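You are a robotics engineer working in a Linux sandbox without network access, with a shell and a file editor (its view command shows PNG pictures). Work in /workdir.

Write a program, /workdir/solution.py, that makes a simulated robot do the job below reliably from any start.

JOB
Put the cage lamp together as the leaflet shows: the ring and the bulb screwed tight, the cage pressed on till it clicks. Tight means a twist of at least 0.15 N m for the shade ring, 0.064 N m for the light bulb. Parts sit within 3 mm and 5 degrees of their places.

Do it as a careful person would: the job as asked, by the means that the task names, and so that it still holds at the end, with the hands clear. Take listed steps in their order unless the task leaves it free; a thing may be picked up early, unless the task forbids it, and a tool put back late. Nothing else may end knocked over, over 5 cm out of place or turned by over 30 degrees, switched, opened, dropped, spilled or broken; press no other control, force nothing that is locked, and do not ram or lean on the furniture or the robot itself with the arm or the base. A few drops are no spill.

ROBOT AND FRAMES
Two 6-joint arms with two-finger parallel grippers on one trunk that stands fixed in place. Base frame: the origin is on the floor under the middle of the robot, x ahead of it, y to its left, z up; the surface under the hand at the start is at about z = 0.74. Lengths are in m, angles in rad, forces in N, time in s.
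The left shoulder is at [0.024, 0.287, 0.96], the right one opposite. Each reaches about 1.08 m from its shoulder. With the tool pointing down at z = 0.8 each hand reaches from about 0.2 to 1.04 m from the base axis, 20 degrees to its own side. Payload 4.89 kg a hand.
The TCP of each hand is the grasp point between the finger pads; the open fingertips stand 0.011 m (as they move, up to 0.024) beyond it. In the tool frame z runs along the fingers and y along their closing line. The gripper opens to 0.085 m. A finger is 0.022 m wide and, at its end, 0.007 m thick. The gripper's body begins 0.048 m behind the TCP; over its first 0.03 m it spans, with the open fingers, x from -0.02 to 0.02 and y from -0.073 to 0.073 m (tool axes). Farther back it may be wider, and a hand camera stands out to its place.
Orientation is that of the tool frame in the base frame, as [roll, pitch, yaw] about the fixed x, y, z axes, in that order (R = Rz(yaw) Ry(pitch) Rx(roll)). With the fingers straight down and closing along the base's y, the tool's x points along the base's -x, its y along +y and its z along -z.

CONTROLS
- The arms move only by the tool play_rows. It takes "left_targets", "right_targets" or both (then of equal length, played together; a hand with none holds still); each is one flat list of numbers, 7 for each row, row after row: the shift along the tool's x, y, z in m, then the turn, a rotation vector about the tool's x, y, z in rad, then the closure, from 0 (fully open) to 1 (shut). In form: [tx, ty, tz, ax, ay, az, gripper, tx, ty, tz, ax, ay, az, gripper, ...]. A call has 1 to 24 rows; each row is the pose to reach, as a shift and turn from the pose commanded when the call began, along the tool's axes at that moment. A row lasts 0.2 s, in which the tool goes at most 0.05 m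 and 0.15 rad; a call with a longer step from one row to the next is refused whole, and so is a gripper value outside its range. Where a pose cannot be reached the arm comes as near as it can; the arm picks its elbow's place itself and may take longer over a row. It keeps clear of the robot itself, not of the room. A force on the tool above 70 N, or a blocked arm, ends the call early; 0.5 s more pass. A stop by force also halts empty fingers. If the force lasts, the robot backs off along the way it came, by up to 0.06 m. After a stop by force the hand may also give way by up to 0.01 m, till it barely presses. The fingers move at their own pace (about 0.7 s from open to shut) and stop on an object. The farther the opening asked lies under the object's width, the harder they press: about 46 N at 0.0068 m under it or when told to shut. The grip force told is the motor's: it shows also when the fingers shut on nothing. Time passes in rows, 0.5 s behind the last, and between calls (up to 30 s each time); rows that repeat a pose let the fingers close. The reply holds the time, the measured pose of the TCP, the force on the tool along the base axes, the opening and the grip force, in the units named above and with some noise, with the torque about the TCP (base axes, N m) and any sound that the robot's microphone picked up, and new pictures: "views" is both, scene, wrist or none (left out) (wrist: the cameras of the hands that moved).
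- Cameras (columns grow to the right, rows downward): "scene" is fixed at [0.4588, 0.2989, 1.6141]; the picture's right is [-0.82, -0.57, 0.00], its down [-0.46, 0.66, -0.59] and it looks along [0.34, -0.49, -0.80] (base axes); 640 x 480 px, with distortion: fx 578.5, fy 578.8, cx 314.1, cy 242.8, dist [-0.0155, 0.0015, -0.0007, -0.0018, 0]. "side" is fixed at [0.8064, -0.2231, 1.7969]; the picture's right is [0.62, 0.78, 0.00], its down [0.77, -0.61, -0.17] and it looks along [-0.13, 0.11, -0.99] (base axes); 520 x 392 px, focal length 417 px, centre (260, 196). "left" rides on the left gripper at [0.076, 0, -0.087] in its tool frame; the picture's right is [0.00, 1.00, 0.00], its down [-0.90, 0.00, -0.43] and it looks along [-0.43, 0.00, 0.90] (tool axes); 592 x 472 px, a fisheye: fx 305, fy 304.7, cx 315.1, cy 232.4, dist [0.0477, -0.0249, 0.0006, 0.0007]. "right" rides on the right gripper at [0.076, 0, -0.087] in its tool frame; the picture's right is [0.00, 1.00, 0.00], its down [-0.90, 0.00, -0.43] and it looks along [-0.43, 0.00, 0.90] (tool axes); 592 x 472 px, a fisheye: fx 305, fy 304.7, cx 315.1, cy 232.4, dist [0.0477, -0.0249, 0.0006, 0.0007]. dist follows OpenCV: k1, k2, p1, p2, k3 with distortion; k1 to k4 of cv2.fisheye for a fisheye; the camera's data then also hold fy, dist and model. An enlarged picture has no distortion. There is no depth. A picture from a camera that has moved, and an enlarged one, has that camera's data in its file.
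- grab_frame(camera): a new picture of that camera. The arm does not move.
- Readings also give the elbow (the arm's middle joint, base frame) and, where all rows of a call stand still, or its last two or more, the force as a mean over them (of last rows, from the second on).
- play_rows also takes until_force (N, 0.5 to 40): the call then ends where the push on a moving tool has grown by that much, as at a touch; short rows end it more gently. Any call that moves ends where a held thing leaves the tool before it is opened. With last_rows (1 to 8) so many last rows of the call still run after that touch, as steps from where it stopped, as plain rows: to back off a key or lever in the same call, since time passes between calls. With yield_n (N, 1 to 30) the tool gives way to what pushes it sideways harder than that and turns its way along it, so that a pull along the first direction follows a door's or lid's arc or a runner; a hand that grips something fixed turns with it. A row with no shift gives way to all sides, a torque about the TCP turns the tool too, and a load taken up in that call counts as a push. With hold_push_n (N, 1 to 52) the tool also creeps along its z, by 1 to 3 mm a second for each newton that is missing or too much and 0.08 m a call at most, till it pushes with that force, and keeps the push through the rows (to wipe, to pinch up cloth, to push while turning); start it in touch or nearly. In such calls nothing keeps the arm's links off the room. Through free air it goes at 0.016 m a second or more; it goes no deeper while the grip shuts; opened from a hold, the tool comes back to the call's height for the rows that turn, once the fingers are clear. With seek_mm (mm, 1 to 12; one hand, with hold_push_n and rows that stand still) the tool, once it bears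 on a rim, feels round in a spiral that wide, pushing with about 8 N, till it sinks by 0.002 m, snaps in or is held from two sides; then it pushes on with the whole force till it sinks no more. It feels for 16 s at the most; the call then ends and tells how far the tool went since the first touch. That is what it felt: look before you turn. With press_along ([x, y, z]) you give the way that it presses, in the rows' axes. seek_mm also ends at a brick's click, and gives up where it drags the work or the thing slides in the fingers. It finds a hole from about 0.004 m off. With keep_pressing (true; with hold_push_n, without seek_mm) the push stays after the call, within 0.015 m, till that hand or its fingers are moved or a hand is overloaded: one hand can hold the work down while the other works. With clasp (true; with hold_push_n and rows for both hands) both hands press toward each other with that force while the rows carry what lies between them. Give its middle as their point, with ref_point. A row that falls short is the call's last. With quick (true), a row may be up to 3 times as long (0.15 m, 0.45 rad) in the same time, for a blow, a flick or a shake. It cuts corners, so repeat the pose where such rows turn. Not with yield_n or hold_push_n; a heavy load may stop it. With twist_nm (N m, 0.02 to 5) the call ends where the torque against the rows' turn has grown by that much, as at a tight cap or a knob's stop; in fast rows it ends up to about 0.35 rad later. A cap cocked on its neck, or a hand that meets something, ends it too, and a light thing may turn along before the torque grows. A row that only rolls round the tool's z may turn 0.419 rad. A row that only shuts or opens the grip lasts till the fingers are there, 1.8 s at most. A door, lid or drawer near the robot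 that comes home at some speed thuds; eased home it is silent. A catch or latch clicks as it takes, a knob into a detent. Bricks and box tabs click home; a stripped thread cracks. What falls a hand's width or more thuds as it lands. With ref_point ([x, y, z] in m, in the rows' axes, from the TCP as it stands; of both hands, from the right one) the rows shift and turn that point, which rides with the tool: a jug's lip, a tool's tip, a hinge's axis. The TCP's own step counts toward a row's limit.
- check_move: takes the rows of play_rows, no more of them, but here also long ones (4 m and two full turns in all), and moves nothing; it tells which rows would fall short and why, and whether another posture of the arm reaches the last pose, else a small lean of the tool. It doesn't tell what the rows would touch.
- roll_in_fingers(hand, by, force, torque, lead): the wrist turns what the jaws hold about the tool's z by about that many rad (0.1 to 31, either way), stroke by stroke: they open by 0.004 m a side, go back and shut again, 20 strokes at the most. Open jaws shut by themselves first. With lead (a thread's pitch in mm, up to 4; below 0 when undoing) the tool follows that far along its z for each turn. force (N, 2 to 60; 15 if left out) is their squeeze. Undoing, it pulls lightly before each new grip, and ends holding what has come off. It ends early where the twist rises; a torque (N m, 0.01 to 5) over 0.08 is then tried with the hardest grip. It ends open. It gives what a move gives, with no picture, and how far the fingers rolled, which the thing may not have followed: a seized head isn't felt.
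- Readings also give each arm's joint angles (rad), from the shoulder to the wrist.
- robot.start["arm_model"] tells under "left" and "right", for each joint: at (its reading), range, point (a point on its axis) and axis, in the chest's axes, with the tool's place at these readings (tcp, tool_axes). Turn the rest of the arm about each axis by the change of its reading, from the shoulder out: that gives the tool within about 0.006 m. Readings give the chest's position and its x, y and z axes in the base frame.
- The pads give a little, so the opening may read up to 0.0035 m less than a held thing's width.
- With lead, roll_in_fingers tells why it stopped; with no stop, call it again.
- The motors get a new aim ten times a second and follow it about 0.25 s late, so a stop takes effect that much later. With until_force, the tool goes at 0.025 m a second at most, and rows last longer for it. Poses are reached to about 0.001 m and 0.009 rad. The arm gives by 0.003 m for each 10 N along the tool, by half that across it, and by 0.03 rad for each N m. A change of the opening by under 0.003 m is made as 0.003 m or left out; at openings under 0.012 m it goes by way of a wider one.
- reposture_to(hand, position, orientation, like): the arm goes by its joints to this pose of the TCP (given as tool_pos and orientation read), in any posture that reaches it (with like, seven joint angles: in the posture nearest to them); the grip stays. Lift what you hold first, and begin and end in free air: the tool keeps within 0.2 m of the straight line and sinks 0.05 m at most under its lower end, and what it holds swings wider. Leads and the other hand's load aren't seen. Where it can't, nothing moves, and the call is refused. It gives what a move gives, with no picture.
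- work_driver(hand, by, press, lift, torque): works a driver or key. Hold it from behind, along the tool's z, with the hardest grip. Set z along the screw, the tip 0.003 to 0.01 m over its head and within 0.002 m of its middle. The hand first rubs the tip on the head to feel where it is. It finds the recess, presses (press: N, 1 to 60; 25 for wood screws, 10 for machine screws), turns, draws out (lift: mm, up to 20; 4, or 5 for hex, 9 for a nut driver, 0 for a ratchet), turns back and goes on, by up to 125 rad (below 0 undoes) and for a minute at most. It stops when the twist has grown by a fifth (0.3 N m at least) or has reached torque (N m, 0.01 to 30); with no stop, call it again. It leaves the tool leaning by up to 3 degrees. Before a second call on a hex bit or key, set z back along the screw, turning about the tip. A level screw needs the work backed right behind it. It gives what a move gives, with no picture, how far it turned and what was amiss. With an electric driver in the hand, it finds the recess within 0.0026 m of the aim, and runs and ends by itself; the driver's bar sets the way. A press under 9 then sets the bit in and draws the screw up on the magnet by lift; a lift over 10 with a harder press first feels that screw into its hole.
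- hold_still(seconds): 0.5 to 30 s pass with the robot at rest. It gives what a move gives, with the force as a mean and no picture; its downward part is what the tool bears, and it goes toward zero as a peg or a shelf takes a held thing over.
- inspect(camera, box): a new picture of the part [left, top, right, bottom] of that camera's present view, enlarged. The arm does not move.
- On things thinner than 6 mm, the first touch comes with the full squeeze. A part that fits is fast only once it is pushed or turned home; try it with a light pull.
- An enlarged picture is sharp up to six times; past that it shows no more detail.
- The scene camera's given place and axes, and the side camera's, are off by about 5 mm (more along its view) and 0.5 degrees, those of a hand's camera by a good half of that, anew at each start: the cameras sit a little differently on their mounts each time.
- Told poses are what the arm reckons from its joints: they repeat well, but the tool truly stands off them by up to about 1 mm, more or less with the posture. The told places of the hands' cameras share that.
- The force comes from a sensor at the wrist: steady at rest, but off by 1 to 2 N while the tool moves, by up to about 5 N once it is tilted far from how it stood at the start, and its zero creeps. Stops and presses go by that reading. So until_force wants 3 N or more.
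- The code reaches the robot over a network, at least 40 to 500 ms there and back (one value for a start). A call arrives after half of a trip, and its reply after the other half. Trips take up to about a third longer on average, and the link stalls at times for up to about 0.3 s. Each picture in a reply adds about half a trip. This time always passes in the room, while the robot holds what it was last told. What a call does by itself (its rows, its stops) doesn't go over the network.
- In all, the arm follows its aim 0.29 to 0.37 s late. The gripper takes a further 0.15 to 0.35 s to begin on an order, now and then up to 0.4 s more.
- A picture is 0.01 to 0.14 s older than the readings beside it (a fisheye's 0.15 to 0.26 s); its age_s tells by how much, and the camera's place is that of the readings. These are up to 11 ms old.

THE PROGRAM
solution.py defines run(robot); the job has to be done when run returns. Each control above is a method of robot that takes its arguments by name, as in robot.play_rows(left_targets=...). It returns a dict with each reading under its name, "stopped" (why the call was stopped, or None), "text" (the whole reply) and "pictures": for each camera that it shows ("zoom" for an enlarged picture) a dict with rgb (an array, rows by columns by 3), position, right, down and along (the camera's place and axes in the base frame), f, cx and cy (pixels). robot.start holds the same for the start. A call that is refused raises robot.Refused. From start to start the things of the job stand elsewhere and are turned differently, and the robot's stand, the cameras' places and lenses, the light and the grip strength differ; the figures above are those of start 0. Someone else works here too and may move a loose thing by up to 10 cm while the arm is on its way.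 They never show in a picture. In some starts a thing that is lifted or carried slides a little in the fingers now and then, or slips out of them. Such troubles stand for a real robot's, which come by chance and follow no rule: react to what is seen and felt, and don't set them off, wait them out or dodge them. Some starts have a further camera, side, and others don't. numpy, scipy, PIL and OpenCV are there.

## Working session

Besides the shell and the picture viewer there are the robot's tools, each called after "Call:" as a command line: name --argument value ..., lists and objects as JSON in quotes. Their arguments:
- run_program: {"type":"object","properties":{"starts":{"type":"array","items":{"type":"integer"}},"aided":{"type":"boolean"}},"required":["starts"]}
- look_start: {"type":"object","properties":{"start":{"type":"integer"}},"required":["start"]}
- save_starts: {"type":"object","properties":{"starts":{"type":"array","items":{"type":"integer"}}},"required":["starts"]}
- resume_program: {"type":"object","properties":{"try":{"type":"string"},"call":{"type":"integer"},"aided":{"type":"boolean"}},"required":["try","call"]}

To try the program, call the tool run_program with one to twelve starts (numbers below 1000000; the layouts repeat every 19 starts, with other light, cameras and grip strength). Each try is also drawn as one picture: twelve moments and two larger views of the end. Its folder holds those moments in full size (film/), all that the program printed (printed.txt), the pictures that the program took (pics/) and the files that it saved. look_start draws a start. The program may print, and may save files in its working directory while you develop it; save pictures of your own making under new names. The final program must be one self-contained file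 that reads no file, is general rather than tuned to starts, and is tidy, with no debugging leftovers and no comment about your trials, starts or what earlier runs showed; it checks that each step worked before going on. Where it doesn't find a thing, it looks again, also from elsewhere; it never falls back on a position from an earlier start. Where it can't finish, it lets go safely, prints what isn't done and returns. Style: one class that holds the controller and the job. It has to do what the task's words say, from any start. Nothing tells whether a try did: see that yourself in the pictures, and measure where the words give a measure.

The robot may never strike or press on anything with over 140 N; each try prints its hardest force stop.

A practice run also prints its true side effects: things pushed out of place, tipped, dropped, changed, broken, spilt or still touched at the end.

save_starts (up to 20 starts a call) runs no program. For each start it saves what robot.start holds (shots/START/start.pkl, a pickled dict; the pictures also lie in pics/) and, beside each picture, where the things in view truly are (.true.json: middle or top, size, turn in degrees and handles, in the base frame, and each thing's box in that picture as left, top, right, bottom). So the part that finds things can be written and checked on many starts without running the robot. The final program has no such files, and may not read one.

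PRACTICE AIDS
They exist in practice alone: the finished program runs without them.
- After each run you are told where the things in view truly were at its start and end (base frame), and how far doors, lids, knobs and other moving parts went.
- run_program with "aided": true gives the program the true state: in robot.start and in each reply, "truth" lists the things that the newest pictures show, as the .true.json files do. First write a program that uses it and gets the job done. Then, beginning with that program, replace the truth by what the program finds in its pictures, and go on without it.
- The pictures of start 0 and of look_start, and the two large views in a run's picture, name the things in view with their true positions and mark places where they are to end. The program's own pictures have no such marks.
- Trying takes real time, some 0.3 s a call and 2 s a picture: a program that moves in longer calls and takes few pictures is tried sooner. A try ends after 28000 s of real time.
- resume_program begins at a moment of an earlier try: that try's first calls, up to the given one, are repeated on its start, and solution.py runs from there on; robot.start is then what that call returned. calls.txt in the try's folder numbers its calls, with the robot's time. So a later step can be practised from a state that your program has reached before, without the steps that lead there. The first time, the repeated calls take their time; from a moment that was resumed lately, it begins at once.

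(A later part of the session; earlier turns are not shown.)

```bash
cd /workdir; ls; wc -l src/*; cat build.sh; cat src/a_head.py src/a2_shapes.py src/b_motion.py
```

```text
build.sh
dev
last.sh
mont.py
pics
runs
shots
solution.py
src
start0
summ.py
v
  175 src/a2_shapes.py
   73 src/a_head.py
  185 src/b_motion.py
  162 src/c_fit.py
  135 src/d_find.py
  152 src/e_plan.py
  149 src/f_look.py
  242 src/g_job.py
 1273 total
#!/bin/bash
cd /workdir; cat src/a_head.py src/a2_shapes.py $(ls src/[b-z]*.py) > dev/lamp.py
"""Assembles the cage lamp: base, sleeve, shade, ring, bulb and cage, in the leaflet's order."""
import cv2
import numpy as np
from scipy.ndimage import gaussian_filter1d
from scipy.optimize import least_squares
from scipy.spatial.transform import Rotation, Slerp
from scipy.special import expit

UP = np.array([0.0, 0.0, 1.0])
HANDS = ("left", "right")
FULL_OPENING = 0.085
SHARES = np.linspace(0, 1, 25)
GRID_STEP = 0.004
GRID = np.stack(np.meshgrid(np.arange(0.55, 1.15, GRID_STEP), np.arange(-0.7, 0.7, GRID_STEP), 0.0, indexing="ij"), -1)[:, :, 0]
CAMERA_PLACE = np.array([0.076, 0.0, -0.087])


def unit(v):
    v = np.asarray(v, float)
    return v / (np.linalg.norm(v, axis=-1, keepdims=True) + 1e-12)


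def turn(vector):
    return Rotation.from_rotvec(vector).as_matrix()


def turn_between(a, b):
    """The shortest rotation that takes the direction a to b."""
    cross = np.cross(a, b)
    return turn(unit(cross) * np.arctan2(np.linalg.norm(cross), np.dot(a, b)))


def angle_between(a, b):
    return float(np.arccos(np.clip(np.dot(unit(a), unit(b)), -1, 1)))


def heading(angle):
    return np.array([np.cos(angle), np.sin(angle), 0.0])


def axes(z, x_hint):
    z = unit(z)
    x = unit(np.asarray(x_hint, float) - z * np.dot(x_hint, z))
    return np.column_stack([x, np.cross(z, x), z])


def pointing_down(yaw=0.0):
    """Tool axes with the fingers down; at yaw 0 the camera is on the robot's side."""
    return axes(-UP, -heading(yaw))


def project(picture, points):
    """Pixels of points in the base frame."""
    q = (points - picture["position"]) @ picture["axes"]
    if picture.get("model") == "fisheye":
        r = np.hypot(q[..., 0], q[..., 1]) + 1e-12
        t = np.arctan2(r, q[..., 2])
        scale = t * np.polyval([*picture["dist"][::-1], 1.0], t * t) / r
    else:
        scale = 1 / np.maximum(q[..., 2], 1e-3)
    return np.stack([picture["f"] * q[..., 0] * scale + picture["cx"],
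                     picture.get("fy", picture["f"]) * q[..., 1] * scale + picture["cy"]], -1)


def sample(image, pixels):
    """Image values at an array of pixel places."""
    count = pixels.size // 2
    flat = np.zeros((count // 1024 + 1, 1024, 2), np.float32)
    flat.reshape(-1, 2)[:count] = pixels.reshape(-1, 2)
    values = cv2.remap(image, flat, None, cv2.INTER_LINEAR, borderMode=cv2.BORDER_REPLICATE)
    return values.reshape(-1, *image.shape[2:])[:count].reshape(pixels.shape[:-1] + image.shape[2:])




# Outlines (radius, height) of the round things, anticlockwise from the foot, in m.
PROFILES = {
    "base": [[(0, 0), (0.0647, 0), (0.0647, 0.014), (0.05, 0.024), (0.0194, 0.024), (0.0194, 0.0805), (0.0179, 0.082),
              (0.0147, 0.082), (0.0137, 0.081), (0.0137, 0.058), (0, 0.058)]],
    "sleeve": [[(0.0206, 0), (0.0245, 0), (0.0245, 0.03), (0.0206, 0.03)]],
    "shade": [[(0.0205, 0), (0.035, 0), (0.078, 0.02), (0.078, 0.037), (0.0745, 0.037), (0.0745, 0.022),
               (0.035, 0.003), (0.0205, 0.003)]],
    "ring": [[(0.0199, 0), (0.0268, 0), (0.0268, 0.018), (0.0199, 0.018)]],
    "holder": [[(0.014, 0), (0.021, 0), (0.021, 0.018), (0.014, 0.018)]],
    "bulb": [[(0, 0), (0.005, 0), (0.0125, 0.0045), (0.0125, 0.0245), (0.013, 0.025), (0.0152, 0.035), (0.0222, 0.047),
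              (0.0232, 0.052), (0.0232, 0.062), (0.0222, 0.067), (0.0195, 0.0715), (0.012, 0.0783), (0, 0.08)]],
    "cage": [[(0.028, 0), (0.0326, 0), (0.0326, 0.0093), (0.028, 0.0093)],
             [(0, 0.087), (0.0115, 0.087), (0.0115, 0.093), (0.009, 0.093), (0.009, 0.107), (0.007, 0.109), (0, 0.109)]],
}
HULLS = dict(PROFILES, cage=[[(0, 0), (0.0326, 0), (0.032, 0.065), (0.0245, 0.083), (0.009, 0.094), (0.009, 0.109), (0, 0.109)]])
CAGE_WIRE = [(0.0305, 0.009), (0.0305, 0.065), (0.023, 0.082), (0.0115, 0.0885)]
CAGE_HOOP = (0.0305, 0.049)
WIRE_RADIUS = 0.0014
# Circles (radius, height) that show as sharp edges.
RIMS = {
    "base": [(0.0194, 0.0805), (0.0147, 0.082), (0.0194, 0.024), (0.0647, 0.0), (0.0647, 0.014)],
    "sleeve": PROFILES["sleeve"][0],
    "shade": [(0.0205, 0.003), (0.078, 0.037), (0.0745, 0.037), (0.078, 0.02)],
    "ring": PROFILES["ring"][0],
    "holder": PROFILES["holder"][0],
    "bulb": [(0.013, 0.025)],
    "cage": PROFILES["cage"][0] + [(0.009, 0.093), (0.0077, 0.108)],
}
MIDDLE = {"base": 0.082, "sleeve": 0.03, "shade": 0.003, "ring": 0.018, "holder": 0.018, "bulb": 0.057, "cage": 0.05}
# How a thing shows from above: the height of a key point on its axis, and level circles round that point
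# (colour, radius, rise, weight) where a colour is expected or, with a negative weight, is not.
MARKS = {
    "base": (0.02, [("black", 0.055, 0, 0.6), ("black", 0.075, -0.02, -0.6), ("white", 0.0165, 0.062, 0.4)]),
    "sleeve": (0.03, [("brass", 0.0225, 0, 1), ("brass", 0.012, 0, -0.5), ("brass", 0.031, 0, -0.5)]),
    "shade": (0.037, [("green", 0.069, 0, 0.6), ("green", 0.035, -0.033, 0.4), ("green", 0.087, 0, -0.6),
                      ("green", 0.013, -0.034, -0.3)]),
    "ring": (0.018, [("white", 0.0233, 0, 1), ("white", 0.009, 0, -0.7), ("white", 0.033, 0, -0.5)]),
    "holder": (0.018, [("wood", 0.0175, 0, 1), ("wood", 0.007, 0, -0.5), ("wood", 0.028, 0, -0.5)]),
    "bulb": (0.057, [("white", 0.006, 0, 0.5), ("white", 0.018, 0, 0.5), ("white", 0.03, 0, -0.7)]),
    "cage": (0.101, [("brass", 0.004, 0, 1), ("brass", 0.017, 0, -1)]),
}
# The ways a thing comes to rest: its tilt, and how high its key point then lies over the table.
RESTS = {
    "base": [(0, 0.02)], "sleeve": [(0, 0.034)], "shade": [(0, 0.041)], "ring": [(0, 0.022)], "holder": [(0, 0.024)],
    "bulb": [(1.36, 0.026), (0, 0.063)],
    "cage": [(1.5, 0.04), (1.76, 0.027), (2.02, 0.015), (0, 0.105)],
}
LEAST_WORTH = {"base": 0.45, "sleeve": 0.45, "shade": 0.5, "ring": 0.5, "holder": 0.5, "bulb": 1.0, "cage": 1.2}
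LEAST_SCORE = {"base": 0.35, "sleeve": 0.35, "shade": 0.4, "ring": 0.35, "holder": 0.4, "bulb": 0.35, "cage": 0.32}
LEAFLET_WIDTH = 0.42
SOCKET_TOP = 0.082
CAGE_TOP = 0.109
BOARD = 0.006
CELL = 0.00025


def distance_field(outlines):
    """Signed distance to the outlines over (height, radius), from 0.03 m below the foot."""
    inside = np.zeros((720, 480), np.uint8)
    for outline in outlines:
        cv2.fillPoly(inside, [np.round((np.array(outline) + [0, 0.03]) / CELL).astype(np.int32)], 1)
    return CELL * (cv2.distanceTransform(1 - inside, cv2.DIST_L2, 5) - cv2.distanceTransform(inside, cv2.DIST_L2, 5))


def circle(radius, height, angles):
    angles = np.asarray(angles)
    return np.stack(np.broadcast_arrays(radius * np.cos(angles), radius * np.sin(angles), height), -1)


def along(corners, spacing):
    """Evenly spread points on a broken line, and its direction at each."""
    corners = np.array(corners, float)
    lengths = np.r_[0, np.cumsum(np.linalg.norm(np.diff(corners, axis=0), axis=1))]
    marks = np.arange(spacing / 2, lengths[-1], spacing)
    leg = np.searchsorted(lengths, marks) - 1
    ways = unit(np.diff(corners, axis=0))[leg]
    return corners[leg] + ways * (marks - lengths[leg])[:, None], ways


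def cage_wires():
    """Points on the middle lines of the cage's wires, and the wires' directions."""
    lines = [[circle(r, h, k * np.pi / 3) for r, h in CAGE_WIRE] for k in range(6)]
    lines.append(circle(*CAGE_HOOP, np.arange(13) * np.pi / 6))
    points, ways = zip(*[along(line, 0.005) for line in lines])
    return np.vstack(points), np.vstack(ways)


def fingertip(opening):
    """How far the fingertips stand beyond the TCP."""
    return np.sqrt(0.0571 ** 2 - (opening / 2 - 0.005) ** 2) - 0.0329


def finger_sides(opening, z):
    """Inner and outer distance of a finger from the tool's axis at the heights z."""
    tip, half = fingertip(opening), opening / 2
    inner = np.interp(z, [-0.049, -0.048, tip - 0.04, tip], [0.0, 0.012, half, half])
    outer = np.interp(z, [-0.075, -0.048, tip - 0.035, tip], [0.073, half + 0.032, half + 0.016, half + 0.007])
    return inner, outer
# Heights over the base's foot: where a part meets the lamp, where it rests when let go, and where it belongs.
ENTRY = {"sleeve": 0.082, "shade": 0.082, "ring": 0.082, "bulb": 0.082, "cage": 0.075}
LOOSE = {"sleeve": 0.024, "shade": 0.054, "ring": 0.066, "bulb": 0.069, "cage": 0.0585}
SEAT = {"base": 0.0, "sleeve": 0.024, "shade": 0.054, "ring": 0.057, "bulb": 0.058, "cage": 0.057}
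# Heights at which a held part is lined up with the lamp.
HOVER = {"sleeve": [0.115], "shade": [0.09], "ring": [0.115], "bulb": [0.1], "cage": [0.15, 0.088]}
# The twist to screw to, in N m, with a margin over what counts as tight.
TWIST = {"ring": 0.32, "bulb": 0.17}
# Ways to hold a part: the point (radius, height) between the pads, the width there, the tool's leans from the
# part's axis, how far the TCP may stay behind the point, and a cost.
GRIPS = {
    "base": [((0, 0.075), 0.0388, [0, 0.25], [0], 0)],
    "sleeve": [((0, 0.026), 0.049, [0], [0, 0.004, 0.008], 0)],
    "shade": [((0.0763, 0.049), 0.0036, [0], [0, 0.003], 0)],
    "ring": [((0, 0.025), 0.0536, [0], [0, 0.003, 0.006], 0)],
    "bulb": [((0, 0.057), 0.046, np.arange(0, 2.1, 0.15), [0, 0.004, 0.008, 0.012], 0),
             ((0, 0.012), 0.026, np.arange(1.2, 2.0, 0.15), [0.01, 0.014, 0.018], 1)],
    "cage": [((0, 0.052), 0.0638, np.arange(0, 0.7, 0.15), [0.014], 0),
             ((0, 0.052), 0.0638, np.arange(0.75, 2.5, 0.12), [0, 0.005], 0),
             ((0, 0.008), 0.0652, np.arange(1.2, 2.5, 0.15), [0, 0.005], 1),
             ((0, 0.107), 0.018, np.arange(1.45, 1.9, 0.15), [0.005, 0.012], 2)],
}
# Turns about a thing's own axes from which a fit starts as well.
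STARTS = {"cage": [(0, 0, -0.35), (0, 0, 0.35)], "ring": [(0.2, 0, 0), (-0.2, 0, 0), (0, 0.2, 0), (0, -0.2, 0)]}
LYING = {"bulb": 1.36, "cage": 1.78}
# The ball that a close view shows: its middle's height on the axis, and its radius.
VIEW = {"base": (0.04, 0.085), "sleeve": (0.015, 0.045), "shade": (0.02, 0.095), "ring": (0.009, 0.045), "bulb": (0.042, 0.06),
        "cage": (0.052, 0.075)}
# Poses of the left hand for looking over the table (x, y, z, lean, yaw); the right hand's are their mirror images.
SURVEY_VIEWS = [(0.76, 0.27, 1.13, 0.15, 0), (0.86, 0.36, 1.03, 0.2, 0), (0.8, 0.15, 1.03, 0.2, 0.8), (0.66, 0.35, 1.05, 0, -0.8)]
# Views of the socket for calibration: the tool's yaw, its distance, its lean and the way that it leans.
CALIBRATION_VIEWS = [(-2, 0.04, 0, 0), (-1.2, 0.13, 0, 0), (0, 0.04, 0, 0), (2, 0.04, 0, 0), (1.2, 0.13, 0, 0),
                     (0.6, 0.06, 0.6, 0.9), (-0.6, 0.06, 0.6, -0.9)]
MOST_LEAN = 1.0
STAND_OFF = 0.08
TRIES = 5


def hand_balls(opening):
    """Balls (x, y, z, radius) in the tool frame that cover the fingers, the gripper, its camera and the wrist."""
    tip = fingertip(opening)
    heights = np.r_[tip - np.array([0.002, 0.013, 0.025, 0.037]), -0.035, -0.05, -0.065]
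    widths = np.interp(heights, [tip - 0.04, tip - 0.03], [0.018, 0.009])
    balls = [(x, side * y, z, 0.002) for z, half, inner, outer in zip(heights, widths, *finger_sides(opening, heights))
             for x in (-half, 0, half) for y in (inner + 0.002, outer - 0.002) for side in (-1, 1)]
    return np.array(balls + [(0.081, 0, -0.097, 0.026), (0.05, 0, -0.11, 0.015), (-0.045, 0, -0.095, 0.02),
                             (-0.045, 0, -0.12, 0.02), (0, 0, -0.105, 0.042), (0, 0, -0.145, 0.043),
                             (0, 0, -0.19, 0.045), (0, 0, -0.242, 0.06)])


def part_balls(name, pose):
    """Small balls spread over a part's hull."""
    spots = np.vstack([HULLS[name][0], along(HULLS[name][0], 0.012)[0]])
    points = circle(spots[:, :1], spots[:, 1:], np.arange(16) * np.pi / 8).reshape(-1, 3) @ pose[1].T + pose[0]
    return np.c_[points, np.full(len(points), 0.001)]


def compose(outer, inner):
    return outer[0] + outer[1] @ inner[0], outer[1] @ inner[1]


def inverse(pose):
    return -pose[1].T @ pose[0], pose[1].T


def upright(rotation):
    return turn_between(rotation[:, 2], UP) @ rotation


def middle_of(name, pose):
    return pose[0] + pose[1][:, 2] * VIEW[name][0]


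def starts(name, pose):
    return [pose] + [(pose[0], pose[1] @ turn(vector)) for vector in STARTS.get(name, [])]


class LampAssembler:
    """The controller of both arms and their cameras, and the job."""

    def __init__(self, robot):
        self.robot = robot
        self.reading = robot.start
        self.model = robot.start["arm_model"]
        self.chest = np.array(robot.start["chest position"])
        self.lens = {hand: robot.start["pictures"][hand] for hand in HANDS}
        self.closure = {hand: 0.0 for hand in HANDS}
        self.mount = {hand: np.zeros(6) for hand in HANDS}
        self.solids = {name: distance_field(outlines) for name, outlines in PROFILES.items()}
        self.hulls = {name: distance_field(outlines) for name, outlines in HULLS.items()}
        self.wires = cage_wires()
        self.table = 0.74
        self.bare = None
        self.leaflet = None
        self.things = {}
        self.on_lamp = {"base": 0.0}
        self.hand = None
        self.held = None
        self.failed_grips = []
        self.clicked = False

    # ---------------------------------------------------------------- arms

    def call(self, control, **arguments):
        reply = getattr(self.robot, control)(**arguments)
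        if "left_tool_pos" in reply:
            self.reading = reply
        self.clicked |= any(sound in str(reply.get("heard")) for sound in ("snap", "click"))
        return reply

    def pose(self, hand):
        return (np.array(self.reading[hand + "_tool_pos"]),
                Rotation.from_euler("xyz", self.reading[hand + "_orientation"]).as_matrix())

    def joints(self, hand):
        return np.array(self.reading[hand + "_joint angles"])

    def shoulder(self, hand):
        return self.chest + self.model[hand]["point"][0]

    def outward(self, hand, place):
        """The level direction from an arm's shoulder to a place."""
        return unit((place - self.shoulder(hand)) * [1, 1, 0])

    def forward(self, hand, joints):
        """The tool's place and axes at these joint angles, its Jacobian and the joints' places."""
        arm = self.model[hand]
        points, lines = np.array(arm["point"]), np.array(arm["axis"])
        turns = turn(lines * (joints - arm["at"])[:, None])
        rotation, shift = np.eye(3), self.chest
        for k, point in enumerate(points.copy()):
            points[k], lines[k] = rotation @ point + shift, rotation @ lines[k]
            rotation = rotation @ turns[k]
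            shift = points[k] - rotation @ point
        place = rotation @ arm["tcp"] + shift
        jacobian = np.hstack([np.cross(lines, place - points), lines]).T
        return place, rotation @ np.array(arm["tool_axes"]).T, jacobian, points

    def solve(self, hand, place, tool, spare=0.0):
        """Joint angles for a pose in the arm's usual posture, or None where it is out of reach."""
        arm = self.model[hand]
        joints = np.array(arm["at"])
        if np.linalg.norm(place - 0.242 * tool[:, 2] - self.shoulder(hand)) > 0.93:
            return None
        for _ in range(30):
            at, now, jacobian, _ = self.forward(hand, joints)
            swing = turn_between(now[:, 2], tool[:, 2])
            miss = np.r_[place - at, Rotation.from_matrix(swing).as_rotvec()]
            rest = (swing @ now).T @ tool
            joints[6] += np.arctan2(rest[1, 0], rest[0, 0]) * np.sign(jacobian[3:, 6] @ now[:, 2])
            if np.abs(miss).max() < 1e-4:
                break
            change = jacobian.T @ np.linalg.solve(jacobian @ jacobian.T + 1e-5 * np.eye(6), miss)
            joints += change * min(1.0, 0.4 / np.abs(change).max())
        else:
            return None
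        joints[6] = (joints[6] + np.pi) % (2 * np.pi) - np.pi
        low, high = np.array(arm["range"]).T
        margin = np.array([0.05, 0.05, -1.0, 0.1, 0.05, 0.05, 0.03]) + spare
        return joints if np.all((joints > low + margin) & (joints < high - margin) | (low == high)) else None

    def play(self, hand, poses, **options):
        """Runs through poses in the base frame, one a row."""
        place, tool = self.pose(hand)
        for first in range(0, len(poses), 24):
            rows = []
            for at, to in poses[first:first + 24]:
                rows += [*(tool.T @ (at - place)), *Rotation.from_matrix(tool.T @ to).as_rotvec(), self.closure[hand]]
            reply = self.call("play_rows", **{hand + "_targets": [float(v) for v in rows]}, **options)
            if self.held and reply[hand + "_width"] < self.held["width"] - 0.002:
                self.check_hold()
            if reply["stopped"]:
                break
            place, tool = at, to
        return reply

    def check_hold(self):
        """Lets the fingers settle, and tells a part that has shifted in them from one that is gone."""
        self.held["width"] = self.call("hold_still", seconds=1.0)[self.hand + "_width"]
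        if self.held["width"] < 0.0012:
            name, self.held = self.held["name"], None
            raise RuntimeError(f"the {name} has slipped from the fingers")

    def swing(self, hand, place, tool):
        """Tool axes on the way to a pose; a wide turn goes the way round that the wrist allows."""
        now = self.pose(hand)[1]
        direct = Rotation.from_matrix(now.T @ tool).as_rotvec()
        if np.linalg.norm(direct) < 0.3:
            return now @ turn(SHARES[:, None] * direct)
        first, last = self.joints(hand), self.solve(hand, place, tool)
        if last is None:
            raise RuntimeError(f"a pose is out of the {hand} hand's reach")
        return np.array([now] + [self.forward(hand, first + s * (last - first))[1] for s in SHARES[1:-1]] + [tool])

    def move(self, hand, place=None, tool=None, step=0.03, settle=2, **options):
        """Goes straight to a pose."""
        start, now = self.pose(hand)
        place = start if place is None else np.asarray(place, float)
        tool = now if tool is None else tool
        way = Rotation.from_matrix(self.swing(hand, place, tool))
        fastest = (way[:-1].inv() * way[1:]).magnitude().max() * (len(SHARES) - 1)
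        count = max(1, int(np.ceil(max(np.linalg.norm(place - start) / step, fastest / 0.13))))
        rows = np.arange(1, count + 1) / count
        poses = list(zip(start + rows[:, None] * (place - start), Slerp(SHARES, way)(rows).as_matrix()))
        return self.play(hand, poses + [(place, tool)] * settle, **options)

    def roll(self, hand, angle, pace, **options):
        """Turns the tool about its own axis, by pace in a row."""
        count = int(np.ceil(abs(angle) / pace))
        for first in range(0, count, 20):
            rows = [[0.0] * 5 + [float(k * angle / count), self.closure[hand]] for k in range(1, min(20, count - first) + 1)]
            reply = self.call("play_rows", **{hand + "_targets": sum(rows + rows[-1:] * 2, [])}, **options)
            if reply["stopped"]:
                break
        return reply

    def shift(self, hand, by, **options):
        return self.move(hand, self.pose(hand)[0] + by, **options)

    def set_opening(self, hand, opening):
        """Opens or shuts the fingers and returns the opening reached."""
        self.closure[hand] = float(np.clip(1 - opening / FULL_OPENING, 0, 1))
        self.call("play_rows", **{hand + "_targets": [0.0] * 6 + [self.closure[hand]]})
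        return self.reading[hand + "_width"]

    # ------------------------------------------------------------- cameras

    def mounted(self, picture, mount=None):
        """The picture with its camera's place and axes corrected for how it sits on its mount."""
        mount = self.mount[picture["hand"]] if mount is None else mount
        tool = picture["tool"]
        picture["position"] = picture["told_position"] + tool @ mount[:3]
        picture["axes"] = turn(tool @ mount[3:]) @ picture["told_axes"]
        return picture

    def picture(self, hand, raw):
        told = np.column_stack([raw["right"], raw["down"], raw["along"]])
        place, tool = self.pose(hand)
        return self.mounted(dict(raw, hand=hand, told_position=np.array(raw["position"]), told_axes=told,
                                 place=place, tool=tool, opening=self.reading[hand + "_width"]))

    def wide_view(self, hand):
        return self.picture(hand, self.call("grab_frame", camera=hand)["pictures"][hand])

    def camera_at(self, hand, place, tool):
        """The hand camera's data with the tool at this pose."""
        lens = self.lens[hand]
        start = Rotation.from_euler("xyz", self.robot.start[hand + "_orientation"]).as_matrix()
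        told = np.column_stack([lens["right"], lens["down"], lens["along"]])
        return dict(lens, position=place + tool @ CAMERA_PLACE, axes=tool @ start.T @ told)

    def close_view(self, hand, middle, radius):
        """An enlarged picture of the ball of this radius round a point."""
        camera = self.camera_at(hand, *self.pose(hand))
        height, width = camera["rgb"].shape[:2]
        size = np.array([width, height])
        half = np.clip(camera["f"] * radius / np.linalg.norm(middle - camera["position"]) / height, 0.085, 0.4) * size
        centre = np.clip(project(camera, middle), half, size - half)
        box = [int(round(v)) for v in np.r_[centre - half, centre + half]]
        return self.picture(hand, self.call("inspect", camera=hand, box=box)["pictures"]["zoom"])
```

```bash
cd /workdir; cat src/c_fit.py src/d_find.py
```

```text
    # ------------------------------------------------------ fitting shapes

    def distance(self, field, pose, points):
        """How far points lie outside a round thing, from its distance field."""
        local = (points - pose[0]) @ pose[1]
        spot = np.stack([np.hypot(local[..., 0], local[..., 1]), local[..., 2] + 0.03], -1)
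        within = np.clip(spot, 0, (np.array(field.shape[::-1]) - 1) * CELL)
        cells = np.round(within / CELL).astype(int)
        return field[cells[..., 1], cells[..., 0]] + np.linalg.norm(spot - within, axis=-1)

    def behind_fingers(self, picture, points):
        """Which points the camera's own gripper hides."""
        local = (points - picture["place"]) @ picture["tool"]
        eye = (picture["position"] - picture["place"]) @ picture["tool"]
        hidden = np.zeros(local.shape[:-1], bool)
        for x in np.linspace(-0.0125, 0.0125, 5):
            share = (eye[0] - x) / np.maximum(eye[0] - local[..., 0], 1e-6)
            y, z = np.abs(eye[1] + share * (local[..., 1] - eye[1])), eye[2] + share * (local[..., 2] - eye[2])
            inner, outer = finger_sides(picture["opening"], z)
            hidden |= (share < 1) & (z < fingertip(picture["opening"]) + 0.002) & (y > inner - 0.001) & (y < outer + 0.004)
        return hidden

    def outline(self, name, pose, picture, others):
        """Visible edge points of a thing, their normals across the view, and whether each borders black metal."""
        eye = (picture["position"] - pose[0]) @ pose[1]
        points, normals = [], []
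        for radius, height in RIMS[name]:
            angles = np.linspace(0, 2 * np.pi, int(min(96, 3000 * radius)), endpoint=False)
            points.append(circle(radius, height, angles))
            normals.append(np.cross(circle(1.0, 0.0, angles + np.pi / 2), eye - points[-1]))
        for profile in PROFILES[name]:
            spots, ways = along(profile, 0.0015 if name == "bulb" else 0.003)
            if name == "bulb":
                ways = unit(cv2.GaussianBlur(ways, (1, 7), 1.2, borderType=cv2.BORDER_REPLICATE))
            keep = ways[:, 1] > 0.05
            angles = np.linspace(0, 2 * np.pi, 73)
            skin = circle(spots[keep, :1], spots[keep, 1:], angles)
            outward = circle(ways[keep, 1:], -ways[keep, :1], angles)
            grid = np.dstack([skin, outward, ((eye - skin) * outward).sum(2)])
            for first, second in [(grid[:, :-1], grid[:, 1:])] + [(grid[:-1], grid[1:])] * (name == "bulb"):
                grazing = first[..., 6] * second[..., 6] < 0
                first, second = first[grazing], second[grazing]
                between = first + (second - first) * first[:, 6:] / (first[:, 6:] - second[:, 6:])
                points.append(between[:, :3])
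                normals.append(between[:, 3:6])
        black = np.zeros(sum(map(len, points)), bool)
        if name == "cage":
            middles, ways = self.wires
            across = unit(np.cross(ways, eye - middles))
            points += [middles + WIRE_RADIUS * across, middles - WIRE_RADIUS * across]
            normals += [across, -across]
            black = np.r_[black, np.ones(2 * len(middles), bool)]
        points, normals = pose[0] + np.vstack(points) @ pose[1].T, unit(np.vstack(normals)) @ pose[1].T
        rays = points[:, None] + unit(picture["position"] - points)[:, None] * np.arange(0.002, 0.09, 0.002)[:, None]
        shown = ~self.behind_fingers(picture, points)
        for other, place in {**others, name: pose}.items():
            shown &= self.distance(self.solids[other], place, rays).min(1) > (-0.0007 if other == name else 0.0005)
        pixels = project(picture, points)
        shown &= np.all((pixels > 3) & (pixels < np.array(picture["rgb"].shape[1::-1]) - 4), 1)
        return points[shown], normals[shown], black[shown]

    def edge_strength(self, picture, points, normals, black, offsets):
        """How strong an edge lies at each offset along each normal, from 0 to 1."""
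        if "smooth" not in picture:
            picture["smooth"] = cv2.GaussianBlur(picture["rgb"].astype(np.float32), (0, 0), 0.7)
        spots = points[:, None] + normals[:, None] * offsets[:, None]
        tangents = np.cross(normals, unit(picture["position"] - points))[:, None]
        colours = sum(sample(picture["smooth"], project(picture, spots + s * tangents)) for s in (-0.0007, 0, 0.0007)) / 3
        pixel = np.linalg.norm(points - picture["position"], axis=1).mean() / picture["f"]
        step = offsets[1] - offsets[0]
        blur = max(1.0, pixel / step)
        slope = np.gradient(gaussian_filter1d(colours, blur, axis=1), axis=1) * 2 * blur
        level = gaussian_filter1d(colours.mean(2), 6 * blur, axis=1) + 25
        light = slope.mean(2)
        contrast = np.sqrt(light ** 2 + 3 * ((slope - light[..., None]) ** 2).sum(2)) / level
        contrast = np.where(black[:, None], np.maximum(light, 0) / level, contrast)
        return contrast ** 2 / (contrast ** 2 + 0.06 ** 2), contrast

    def edge_rows(self, name, pose, pictures, others, reach):
        """For all edge points: how each follows a change of pose, and the edges found beside it."""
        offsets = np.linspace(-reach, reach, 81)
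        middle = pose[0] + pose[1][:, 2] * MIDDLE[name]
        rows = []
        for picture in pictures:
            points, normals, black = self.outline(name, pose, picture, others)
            if len(points):
                rows.append((np.hstack([normals, np.cross(points - middle, normals)]),
                             *self.edge_strength(picture, points, normals, black, offsets)))
        return ([np.concatenate(column) for column in zip(*rows)] if rows else [np.zeros((0, 6))] * 3) + [offsets]

    @staticmethod
    def nearest_edges(strength, contrast, offsets, width):
        """The offset of the best edge near each point, and its weight."""
        peaks = (contrast[:, 1:-1] >= contrast[:, :-2]) & (contrast[:, 1:-1] > contrast[:, 2:])
        worth = peaks * (strength * contrast ** 0.5)[:, 1:-1] * np.exp(-0.5 * (offsets[1:-1] / width) ** 2)
        rows, best = np.arange(len(worth)), worth.argmax(1) + 1
        before, top, after = (contrast[rows, best + k] for k in (-1, 0, 1))
        between = np.clip(0.5 * (after - before) / np.maximum(2 * top - before - after, 1e-9), -0.5, 0.5)
        found = offsets[best] + between * (offsets[1] - offsets[0])
        return found, strength[rows, best] * (worth.max(1) > 0) / (1 + (found / width) ** 2) ** 2

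    @staticmethod
    def changed(name, pose, change):
        """A pose shifted, and turned about the thing's middle."""
        middle = pose[0] + pose[1][:, 2] * MIDDLE[name] + change[:3]
        rotation = turn(change[3:]) @ pose[1]
        return middle - rotation[:, 2] * MIDDLE[name], rotation

    def fit(self, name, pose, pictures, shift, tilt, others=None):
        """Fits a thing's shape to the edges in pictures, from a pose that may be off by about shift and tilt.

        Returns the pose and the share of its outline that lies on edges.
        """
        others = others or {}
        spread = np.r_[np.broadcast_to(shift, 3), np.broadcast_to(tilt, 3)] + 1e-7
        pixel = np.mean([np.linalg.norm(pose[0] - p["position"]) / p["f"] for p in pictures])
        random = np.random.default_rng(0)
        total = np.zeros(6)
        for share in (1.0, 0.5, 0.25):
            reach = max(0.002, 2.5 * share * (spread[:3].max() + 0.03 * spread[3:].max()))
            rows, strength, _, offsets = self.edge_rows(name, pose, pictures, others, reach)
            if len(rows) < 20:
                return pose, 0.0
            strength = gaussian_filter1d(strength, 1.5, axis=1) - 0.7 * gaussian_filter1d(strength, 8, axis=1)
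            mean, scatter = np.zeros(6), np.diag((share * spread) ** 2)
            for count in (1200, 400, 400, 300):
                tries = mean + random.standard_normal((count, 6)) @ np.linalg.cholesky(scatter).T
                cells = np.clip((tries @ rows.T / reach + 1) * 40 + 0.5, 0, 80).astype(int)
                scores = strength[np.arange(len(rows)), cells].mean(1) - 0.001 * (((total + tries) / spread) ** 2).sum(1)
                best = tries[np.argsort(-scores)[:25]]
                mean, scatter = best[:8].mean(0), np.cov(best.T) + np.diag((0.05 * share * spread) ** 2)
            pose, total = self.changed(name, pose, mean), total + mean
        for width in (0.001, 0.0007, 0.0005, 0.0005):
            width = max(width, 1.2 * pixel)
            rows, strength, contrast, offsets = self.edge_rows(name, pose, pictures, others, 4 * width)
            if len(rows) < 20:
                return pose, 0.0
            found, weight = self.nearest_edges(strength, contrast, offsets, width)
            prior = (2 * width / spread) ** 2
            change = np.linalg.solve(rows.T * weight @ rows + np.diag(prior), rows.T @ (weight * found) - prior * total)
            pose, total = self.changed(name, pose, change), total + change
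        return pose, float(weight.mean())

    def calibrate(self, hand, pictures, base):
        """Finds how a hand's camera sits on its mount from views of the socket. Returns the base's pose and the fit."""
        spread = np.array([0.003] * 3 + [0.005] * 3 + [0.01] * 3)
        rims = []
        for picture in pictures:
            pose, score = self.fit("base", base, [picture], 0.004, 0.004)
            rims.append((pose[0] + UP * SOCKET_TOP - picture["position"]) @ picture["axes"] if score > 0.3 else None)
        pairs = [(picture, rim) for picture, rim in zip(pictures, rims) if rim is not None]

        def misses(x):
            off = [(base[0] + x[6:] + UP * SOCKET_TOP - self.mounted(picture, x[:6])["position"]) @ picture["axes"] - rim
                   for picture, rim in pairs]
            flat = [o - 0.8 * unit(rim) * np.dot(o, unit(rim)) for o, (_, rim) in zip(off, pairs)]
            return np.r_[np.ravel(flat) / 0.0002, x / spread]

        best = least_squares(misses, np.zeros(9), x_scale=spread, loss="soft_l1").x
        miss = np.abs(misses(best)[:-9]).max() * 0.0002 if len(pairs) >= len(pictures) - 1 else np.inf
        return best[:6], (base[0] + best[6:], base[1]), miss

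    # ------------------------------------------------------ finding things

    def in_view(self, picture, points):
        pixels = project(picture, points)
        inside = np.all((pixels > 2) & (pixels < np.array(picture["rgb"].shape[1::-1]) - 3), -1)
        ahead = unit(points - picture["position"]) @ picture["axes"][:, 2] > 0.55
        return inside & ahead & ~self.behind_fingers(picture, points)

    def colours(self, picture):
        """Maps of how well each pixel matches each colour, judged against the colour of the table top."""
        if "colours" not in picture:
            red, green, blue = np.log(picture["rgb"].astype(np.float32) + 6).transpose(2, 0, 1)
            tones = cv2.GaussianBlur(np.dstack([(red + green + blue) / 3, red - blue, green - (red + blue) / 2]), (0, 0), 0.6)
            spots = GRID[28:100:2, ::2].reshape(-1, 3) + UP * self.table
            spots = spots[self.in_view(picture, spots) & (np.abs(spots[:, 1] - picture["position"][1]) < 0.25)]
            seen = sample(tones, project(picture, spots))
            tones -= np.median(seen[seen[:, 0] > np.median(seen[:, 0])], 0)
            wood = (tones[..., 0] > -0.65) & (np.abs(tones[..., 1] - 0.05) < 0.15) & (np.abs(tones[..., 2]) < 0.018)
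            near = cv2.GaussianBlur(np.dstack([tones, np.ones_like(red)]) * wood[..., None], (0, 0), 22)
            light, warm, green = (tones - near[..., :3] / (near[..., 3:] + 0.03)).transpose(2, 0, 1)
            hue = warm + 4 * green
            hollow = cv2.morphologyEx(light, cv2.MORPH_BLACKHAT, np.ones((11, 11), np.uint8))
            picture["colours"] = {
                "white": expit((-hue - 0.11) / 0.025) * expit((light + 0.4) / 0.07),
                "brass": expit((warm - 0.28) / 0.05) * expit((green - 0.055) / 0.015),
                "wood": expit((warm - 0.22) / 0.04) * expit((light + 1.0) / 0.1),
                "green": expit((green - 0.12) / 0.03) * expit((-warm - 0.12) / 0.05),
                "black": expit((-light - 1.05) / 0.1),
                "wire": cv2.dilate(np.clip(hollow / 0.5, 0, 1) * expit((-light - 0.6) / 0.1), np.ones((3, 3), np.uint8)),
                "bare": expit((hue + 0.16) / 0.02) * expit((light + 0.6) / 0.05) * expit((0.25 - warm) / 0.03)
                * expit((green + 0.024) / 0.003),
            }
        return picture["colours"]

    def share(self, picture, colour, points):
        """The share of points, along their last axis but one, that show a colour."""
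        return sample(self.colours(picture)[colour], project(picture, points)).mean(-1)

    def body_marks(self, name):
        """Marks that tell the way a thing points: (colour, points in its own frame, weight)."""
        if name == "cage":
            return [("wire", circle(0.0305, 0.0045, np.arange(24) * np.pi / 12), 0.5), ("wire", self.wires[0], 0.7),
                    ("wire", circle(0.042, np.array([[0.01], [0.04], [0.07]]), [0, np.pi]).reshape(-1, 3), -0.4)]
        if name == "bulb":
            spots, ways = along(PROFILES[name][0][1:], 0.004)
            inside, outside = (spots + gap * ways[:, ::-1] * [1, -1] for gap in (-0.0025, 0.0035))
            inside = circle(inside[:, :1], inside[:, 1:], [0, np.pi]).reshape(-1, 3)
            outside = circle(outside[:, :1], outside[:, 1:], [0, np.pi]).reshape(-1, 3)
            return [("white", inside[inside[:, 2] > 0.027], 1.2), ("white", outside, -1.2),
                    ("bare", inside[inside[:, 2] < 0.022], -0.1)]
        return []

    def guesses(self, name, picture, rests):
        """Likely poses of a thing in a wide view, each with its worth."""
        key, circles = MARKS[name]
        found = []
        for tilt, height in rests:
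            spots = GRID.reshape(-1, 3) + UP * (self.table + height)
            spots = spots[self.in_view(picture, spots)]
            spots = spots[self.leaflet_distance(spots) > 0]
            worth = np.zeros(len(spots))
            for colour, radius, rise, weight in circles:
                worth += weight * self.share(picture, colour, spots[:, None] + circle(radius, rise, np.arange(12) * np.pi / 6))
                spots, worth = spots[worth > 0.15], worth[worth > 0.15]
            rays = unit(spots - picture["position"])
            if name != "cage":
                worth[self.leaflet_distance(spots - rays * height / rays[:, 2:]) < 0] -= 0.5
            sights = spots[:, None] + rays[:, None] * np.arange(-0.25, 0.01, 0.005)[:, None]
            for other in self.things.keys() & {"base", "sleeve"} - {name}:
                if name not in self.on_lamp:
                    worth[self.distance(self.solids[other], self.things[other], sights).min(1) < 0.002] -= 0.5
            yaws = np.arange(0, 2 * np.pi, 0.07) if tilt else np.zeros(1)
            turns = turn(UP * yaws[:, None]) @ turn([0, tilt, 0]) @ turn(UP * np.pi / 2)
            for k in np.argsort(-worth)[:20]:
                feet = spots[k] - turns[:, :, 2] * key
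                total = np.full(len(yaws), worth[k])
                for colour, points, weight in self.body_marks(name):
                    total += weight * self.share(picture, colour, feet[:, None] + points @ turns.transpose(0, 2, 1))
                found.append((float(total.max()), (feet[total.argmax()], turns[total.argmax()])))
        return found

    def recognise(self, name, wide_views, close_views=(), rests=None):
        """The pose of a thing in these pictures, or None."""
        found = [(worth, pose, view) for view in wide_views for worth, pose in self.guesses(name, view, rests or RESTS[name])]
        found = sorted((guess for guess in found if guess[0] > LEAST_WORTH[name]), key=lambda guess: -guess[0])
        if close_views:
            found.insert(min(len(found), 1), (0, self.things[name], None))
        tried, fits = [], []
        for _, pose, view in found:
            same = [p for p in tried if np.linalg.norm(p[0] - pose[0]) < 0.025 and p[1][:, 2] @ pose[1][:, 2] > 0.95]
            if same or (len(tried) >= 4 and (pose[1][2, 2] < 0.99 or len(tried) > 4)):
                continue
            tried.append(pose)
            tilt = 0.12 if name in ("ring", "bulb", "cage") else 0.02
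            fits += [self.fit(name, start, list(close_views) or [view], 0.004, tilt, self.around(name))
                     for start in starts(name, pose)]
        pose, score = max(fits, key=lambda fit: fit[1], default=(None, 0.0))
        self.debug = (found[0][0] if found else 0, score, len(tried))
        return pose if score > LEAST_SCORE[name] else None

    def around(self, name):
        """The known things that may hide a thing."""
        others = dict(self.things)
        if self.held:
            others[self.held["name"]] = self.held_pose()
        others.pop(name, None)
        return others

    def leaflet_distance(self, points):
        """How far points lie outside the leaflet, which stands as a tent."""
        if self.leaflet is None:
            return np.ones(points.shape[:-1])
        foot, rotation, half = self.leaflet
        back, side, rise = np.moveaxis((points - foot) @ rotation, -1, 0)
        beyond = np.stack([0.94 * (np.abs(back - 0.1) - 0.1) + 0.34 * rise, np.abs(side) - half, rise - 0.27])
        return np.linalg.norm(np.maximum(beyond, 0), axis=0) + np.minimum(beyond.max(0), 0)

    def map_table(self, pictures):
        """Finds the bare parts of the table and the leaflet's foot in wide views."""
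        spots = GRID + UP * self.table
        nearest = np.argmin([np.linalg.norm(spots - p["position"], axis=2) + ~self.in_view(p, spots) for p in pictures], 0)
        bare, white = (np.choose(nearest, [self.share(p, colour, spots[:, :, None]) * self.in_view(p, spots) for p in pictures]) > 0.5
                       for colour in ("bare", "white"))
        self.bare = cv2.medianBlur(bare.astype(np.uint8), 5) > 0
        paper = cv2.morphologyEx((white & (GRID[..., 0] > 0.9)).astype(np.uint8), cv2.MORPH_CLOSE, np.ones((3, 3), np.uint8))
        _, labels, stats, _ = cv2.connectedComponentsWithStats(paper)
        large = np.isin(labels, 1 + np.flatnonzero(stats[1:, cv2.CC_STAT_AREA] > 200))
        front = spots[large.argmax(0), np.arange(large.shape[1])][large.any(0)]
        if len(front) > 25:
            lines = [(heading(yaw) @ spot, yaw) for yaw in np.arange(-0.5, 0.5, 0.01) for spot in front[::4]]
            offset, yaw = max(lines, key=lambda line: np.sum(np.abs(front @ heading(line[1]) - line[0]) < GRID_STEP))
            ends = front[np.abs(front @ heading(yaw) - offset) < 2 * GRID_STEP][[0, -1]]
            seen = np.linalg.norm(ends[1] - ends[0]) / 2
            self.leaflet = (ends.mean(0) - 0.004 * heading(yaw), turn(UP * yaw), max(seen, LEAFLET_WIDTH - seen) + 0.004)
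```

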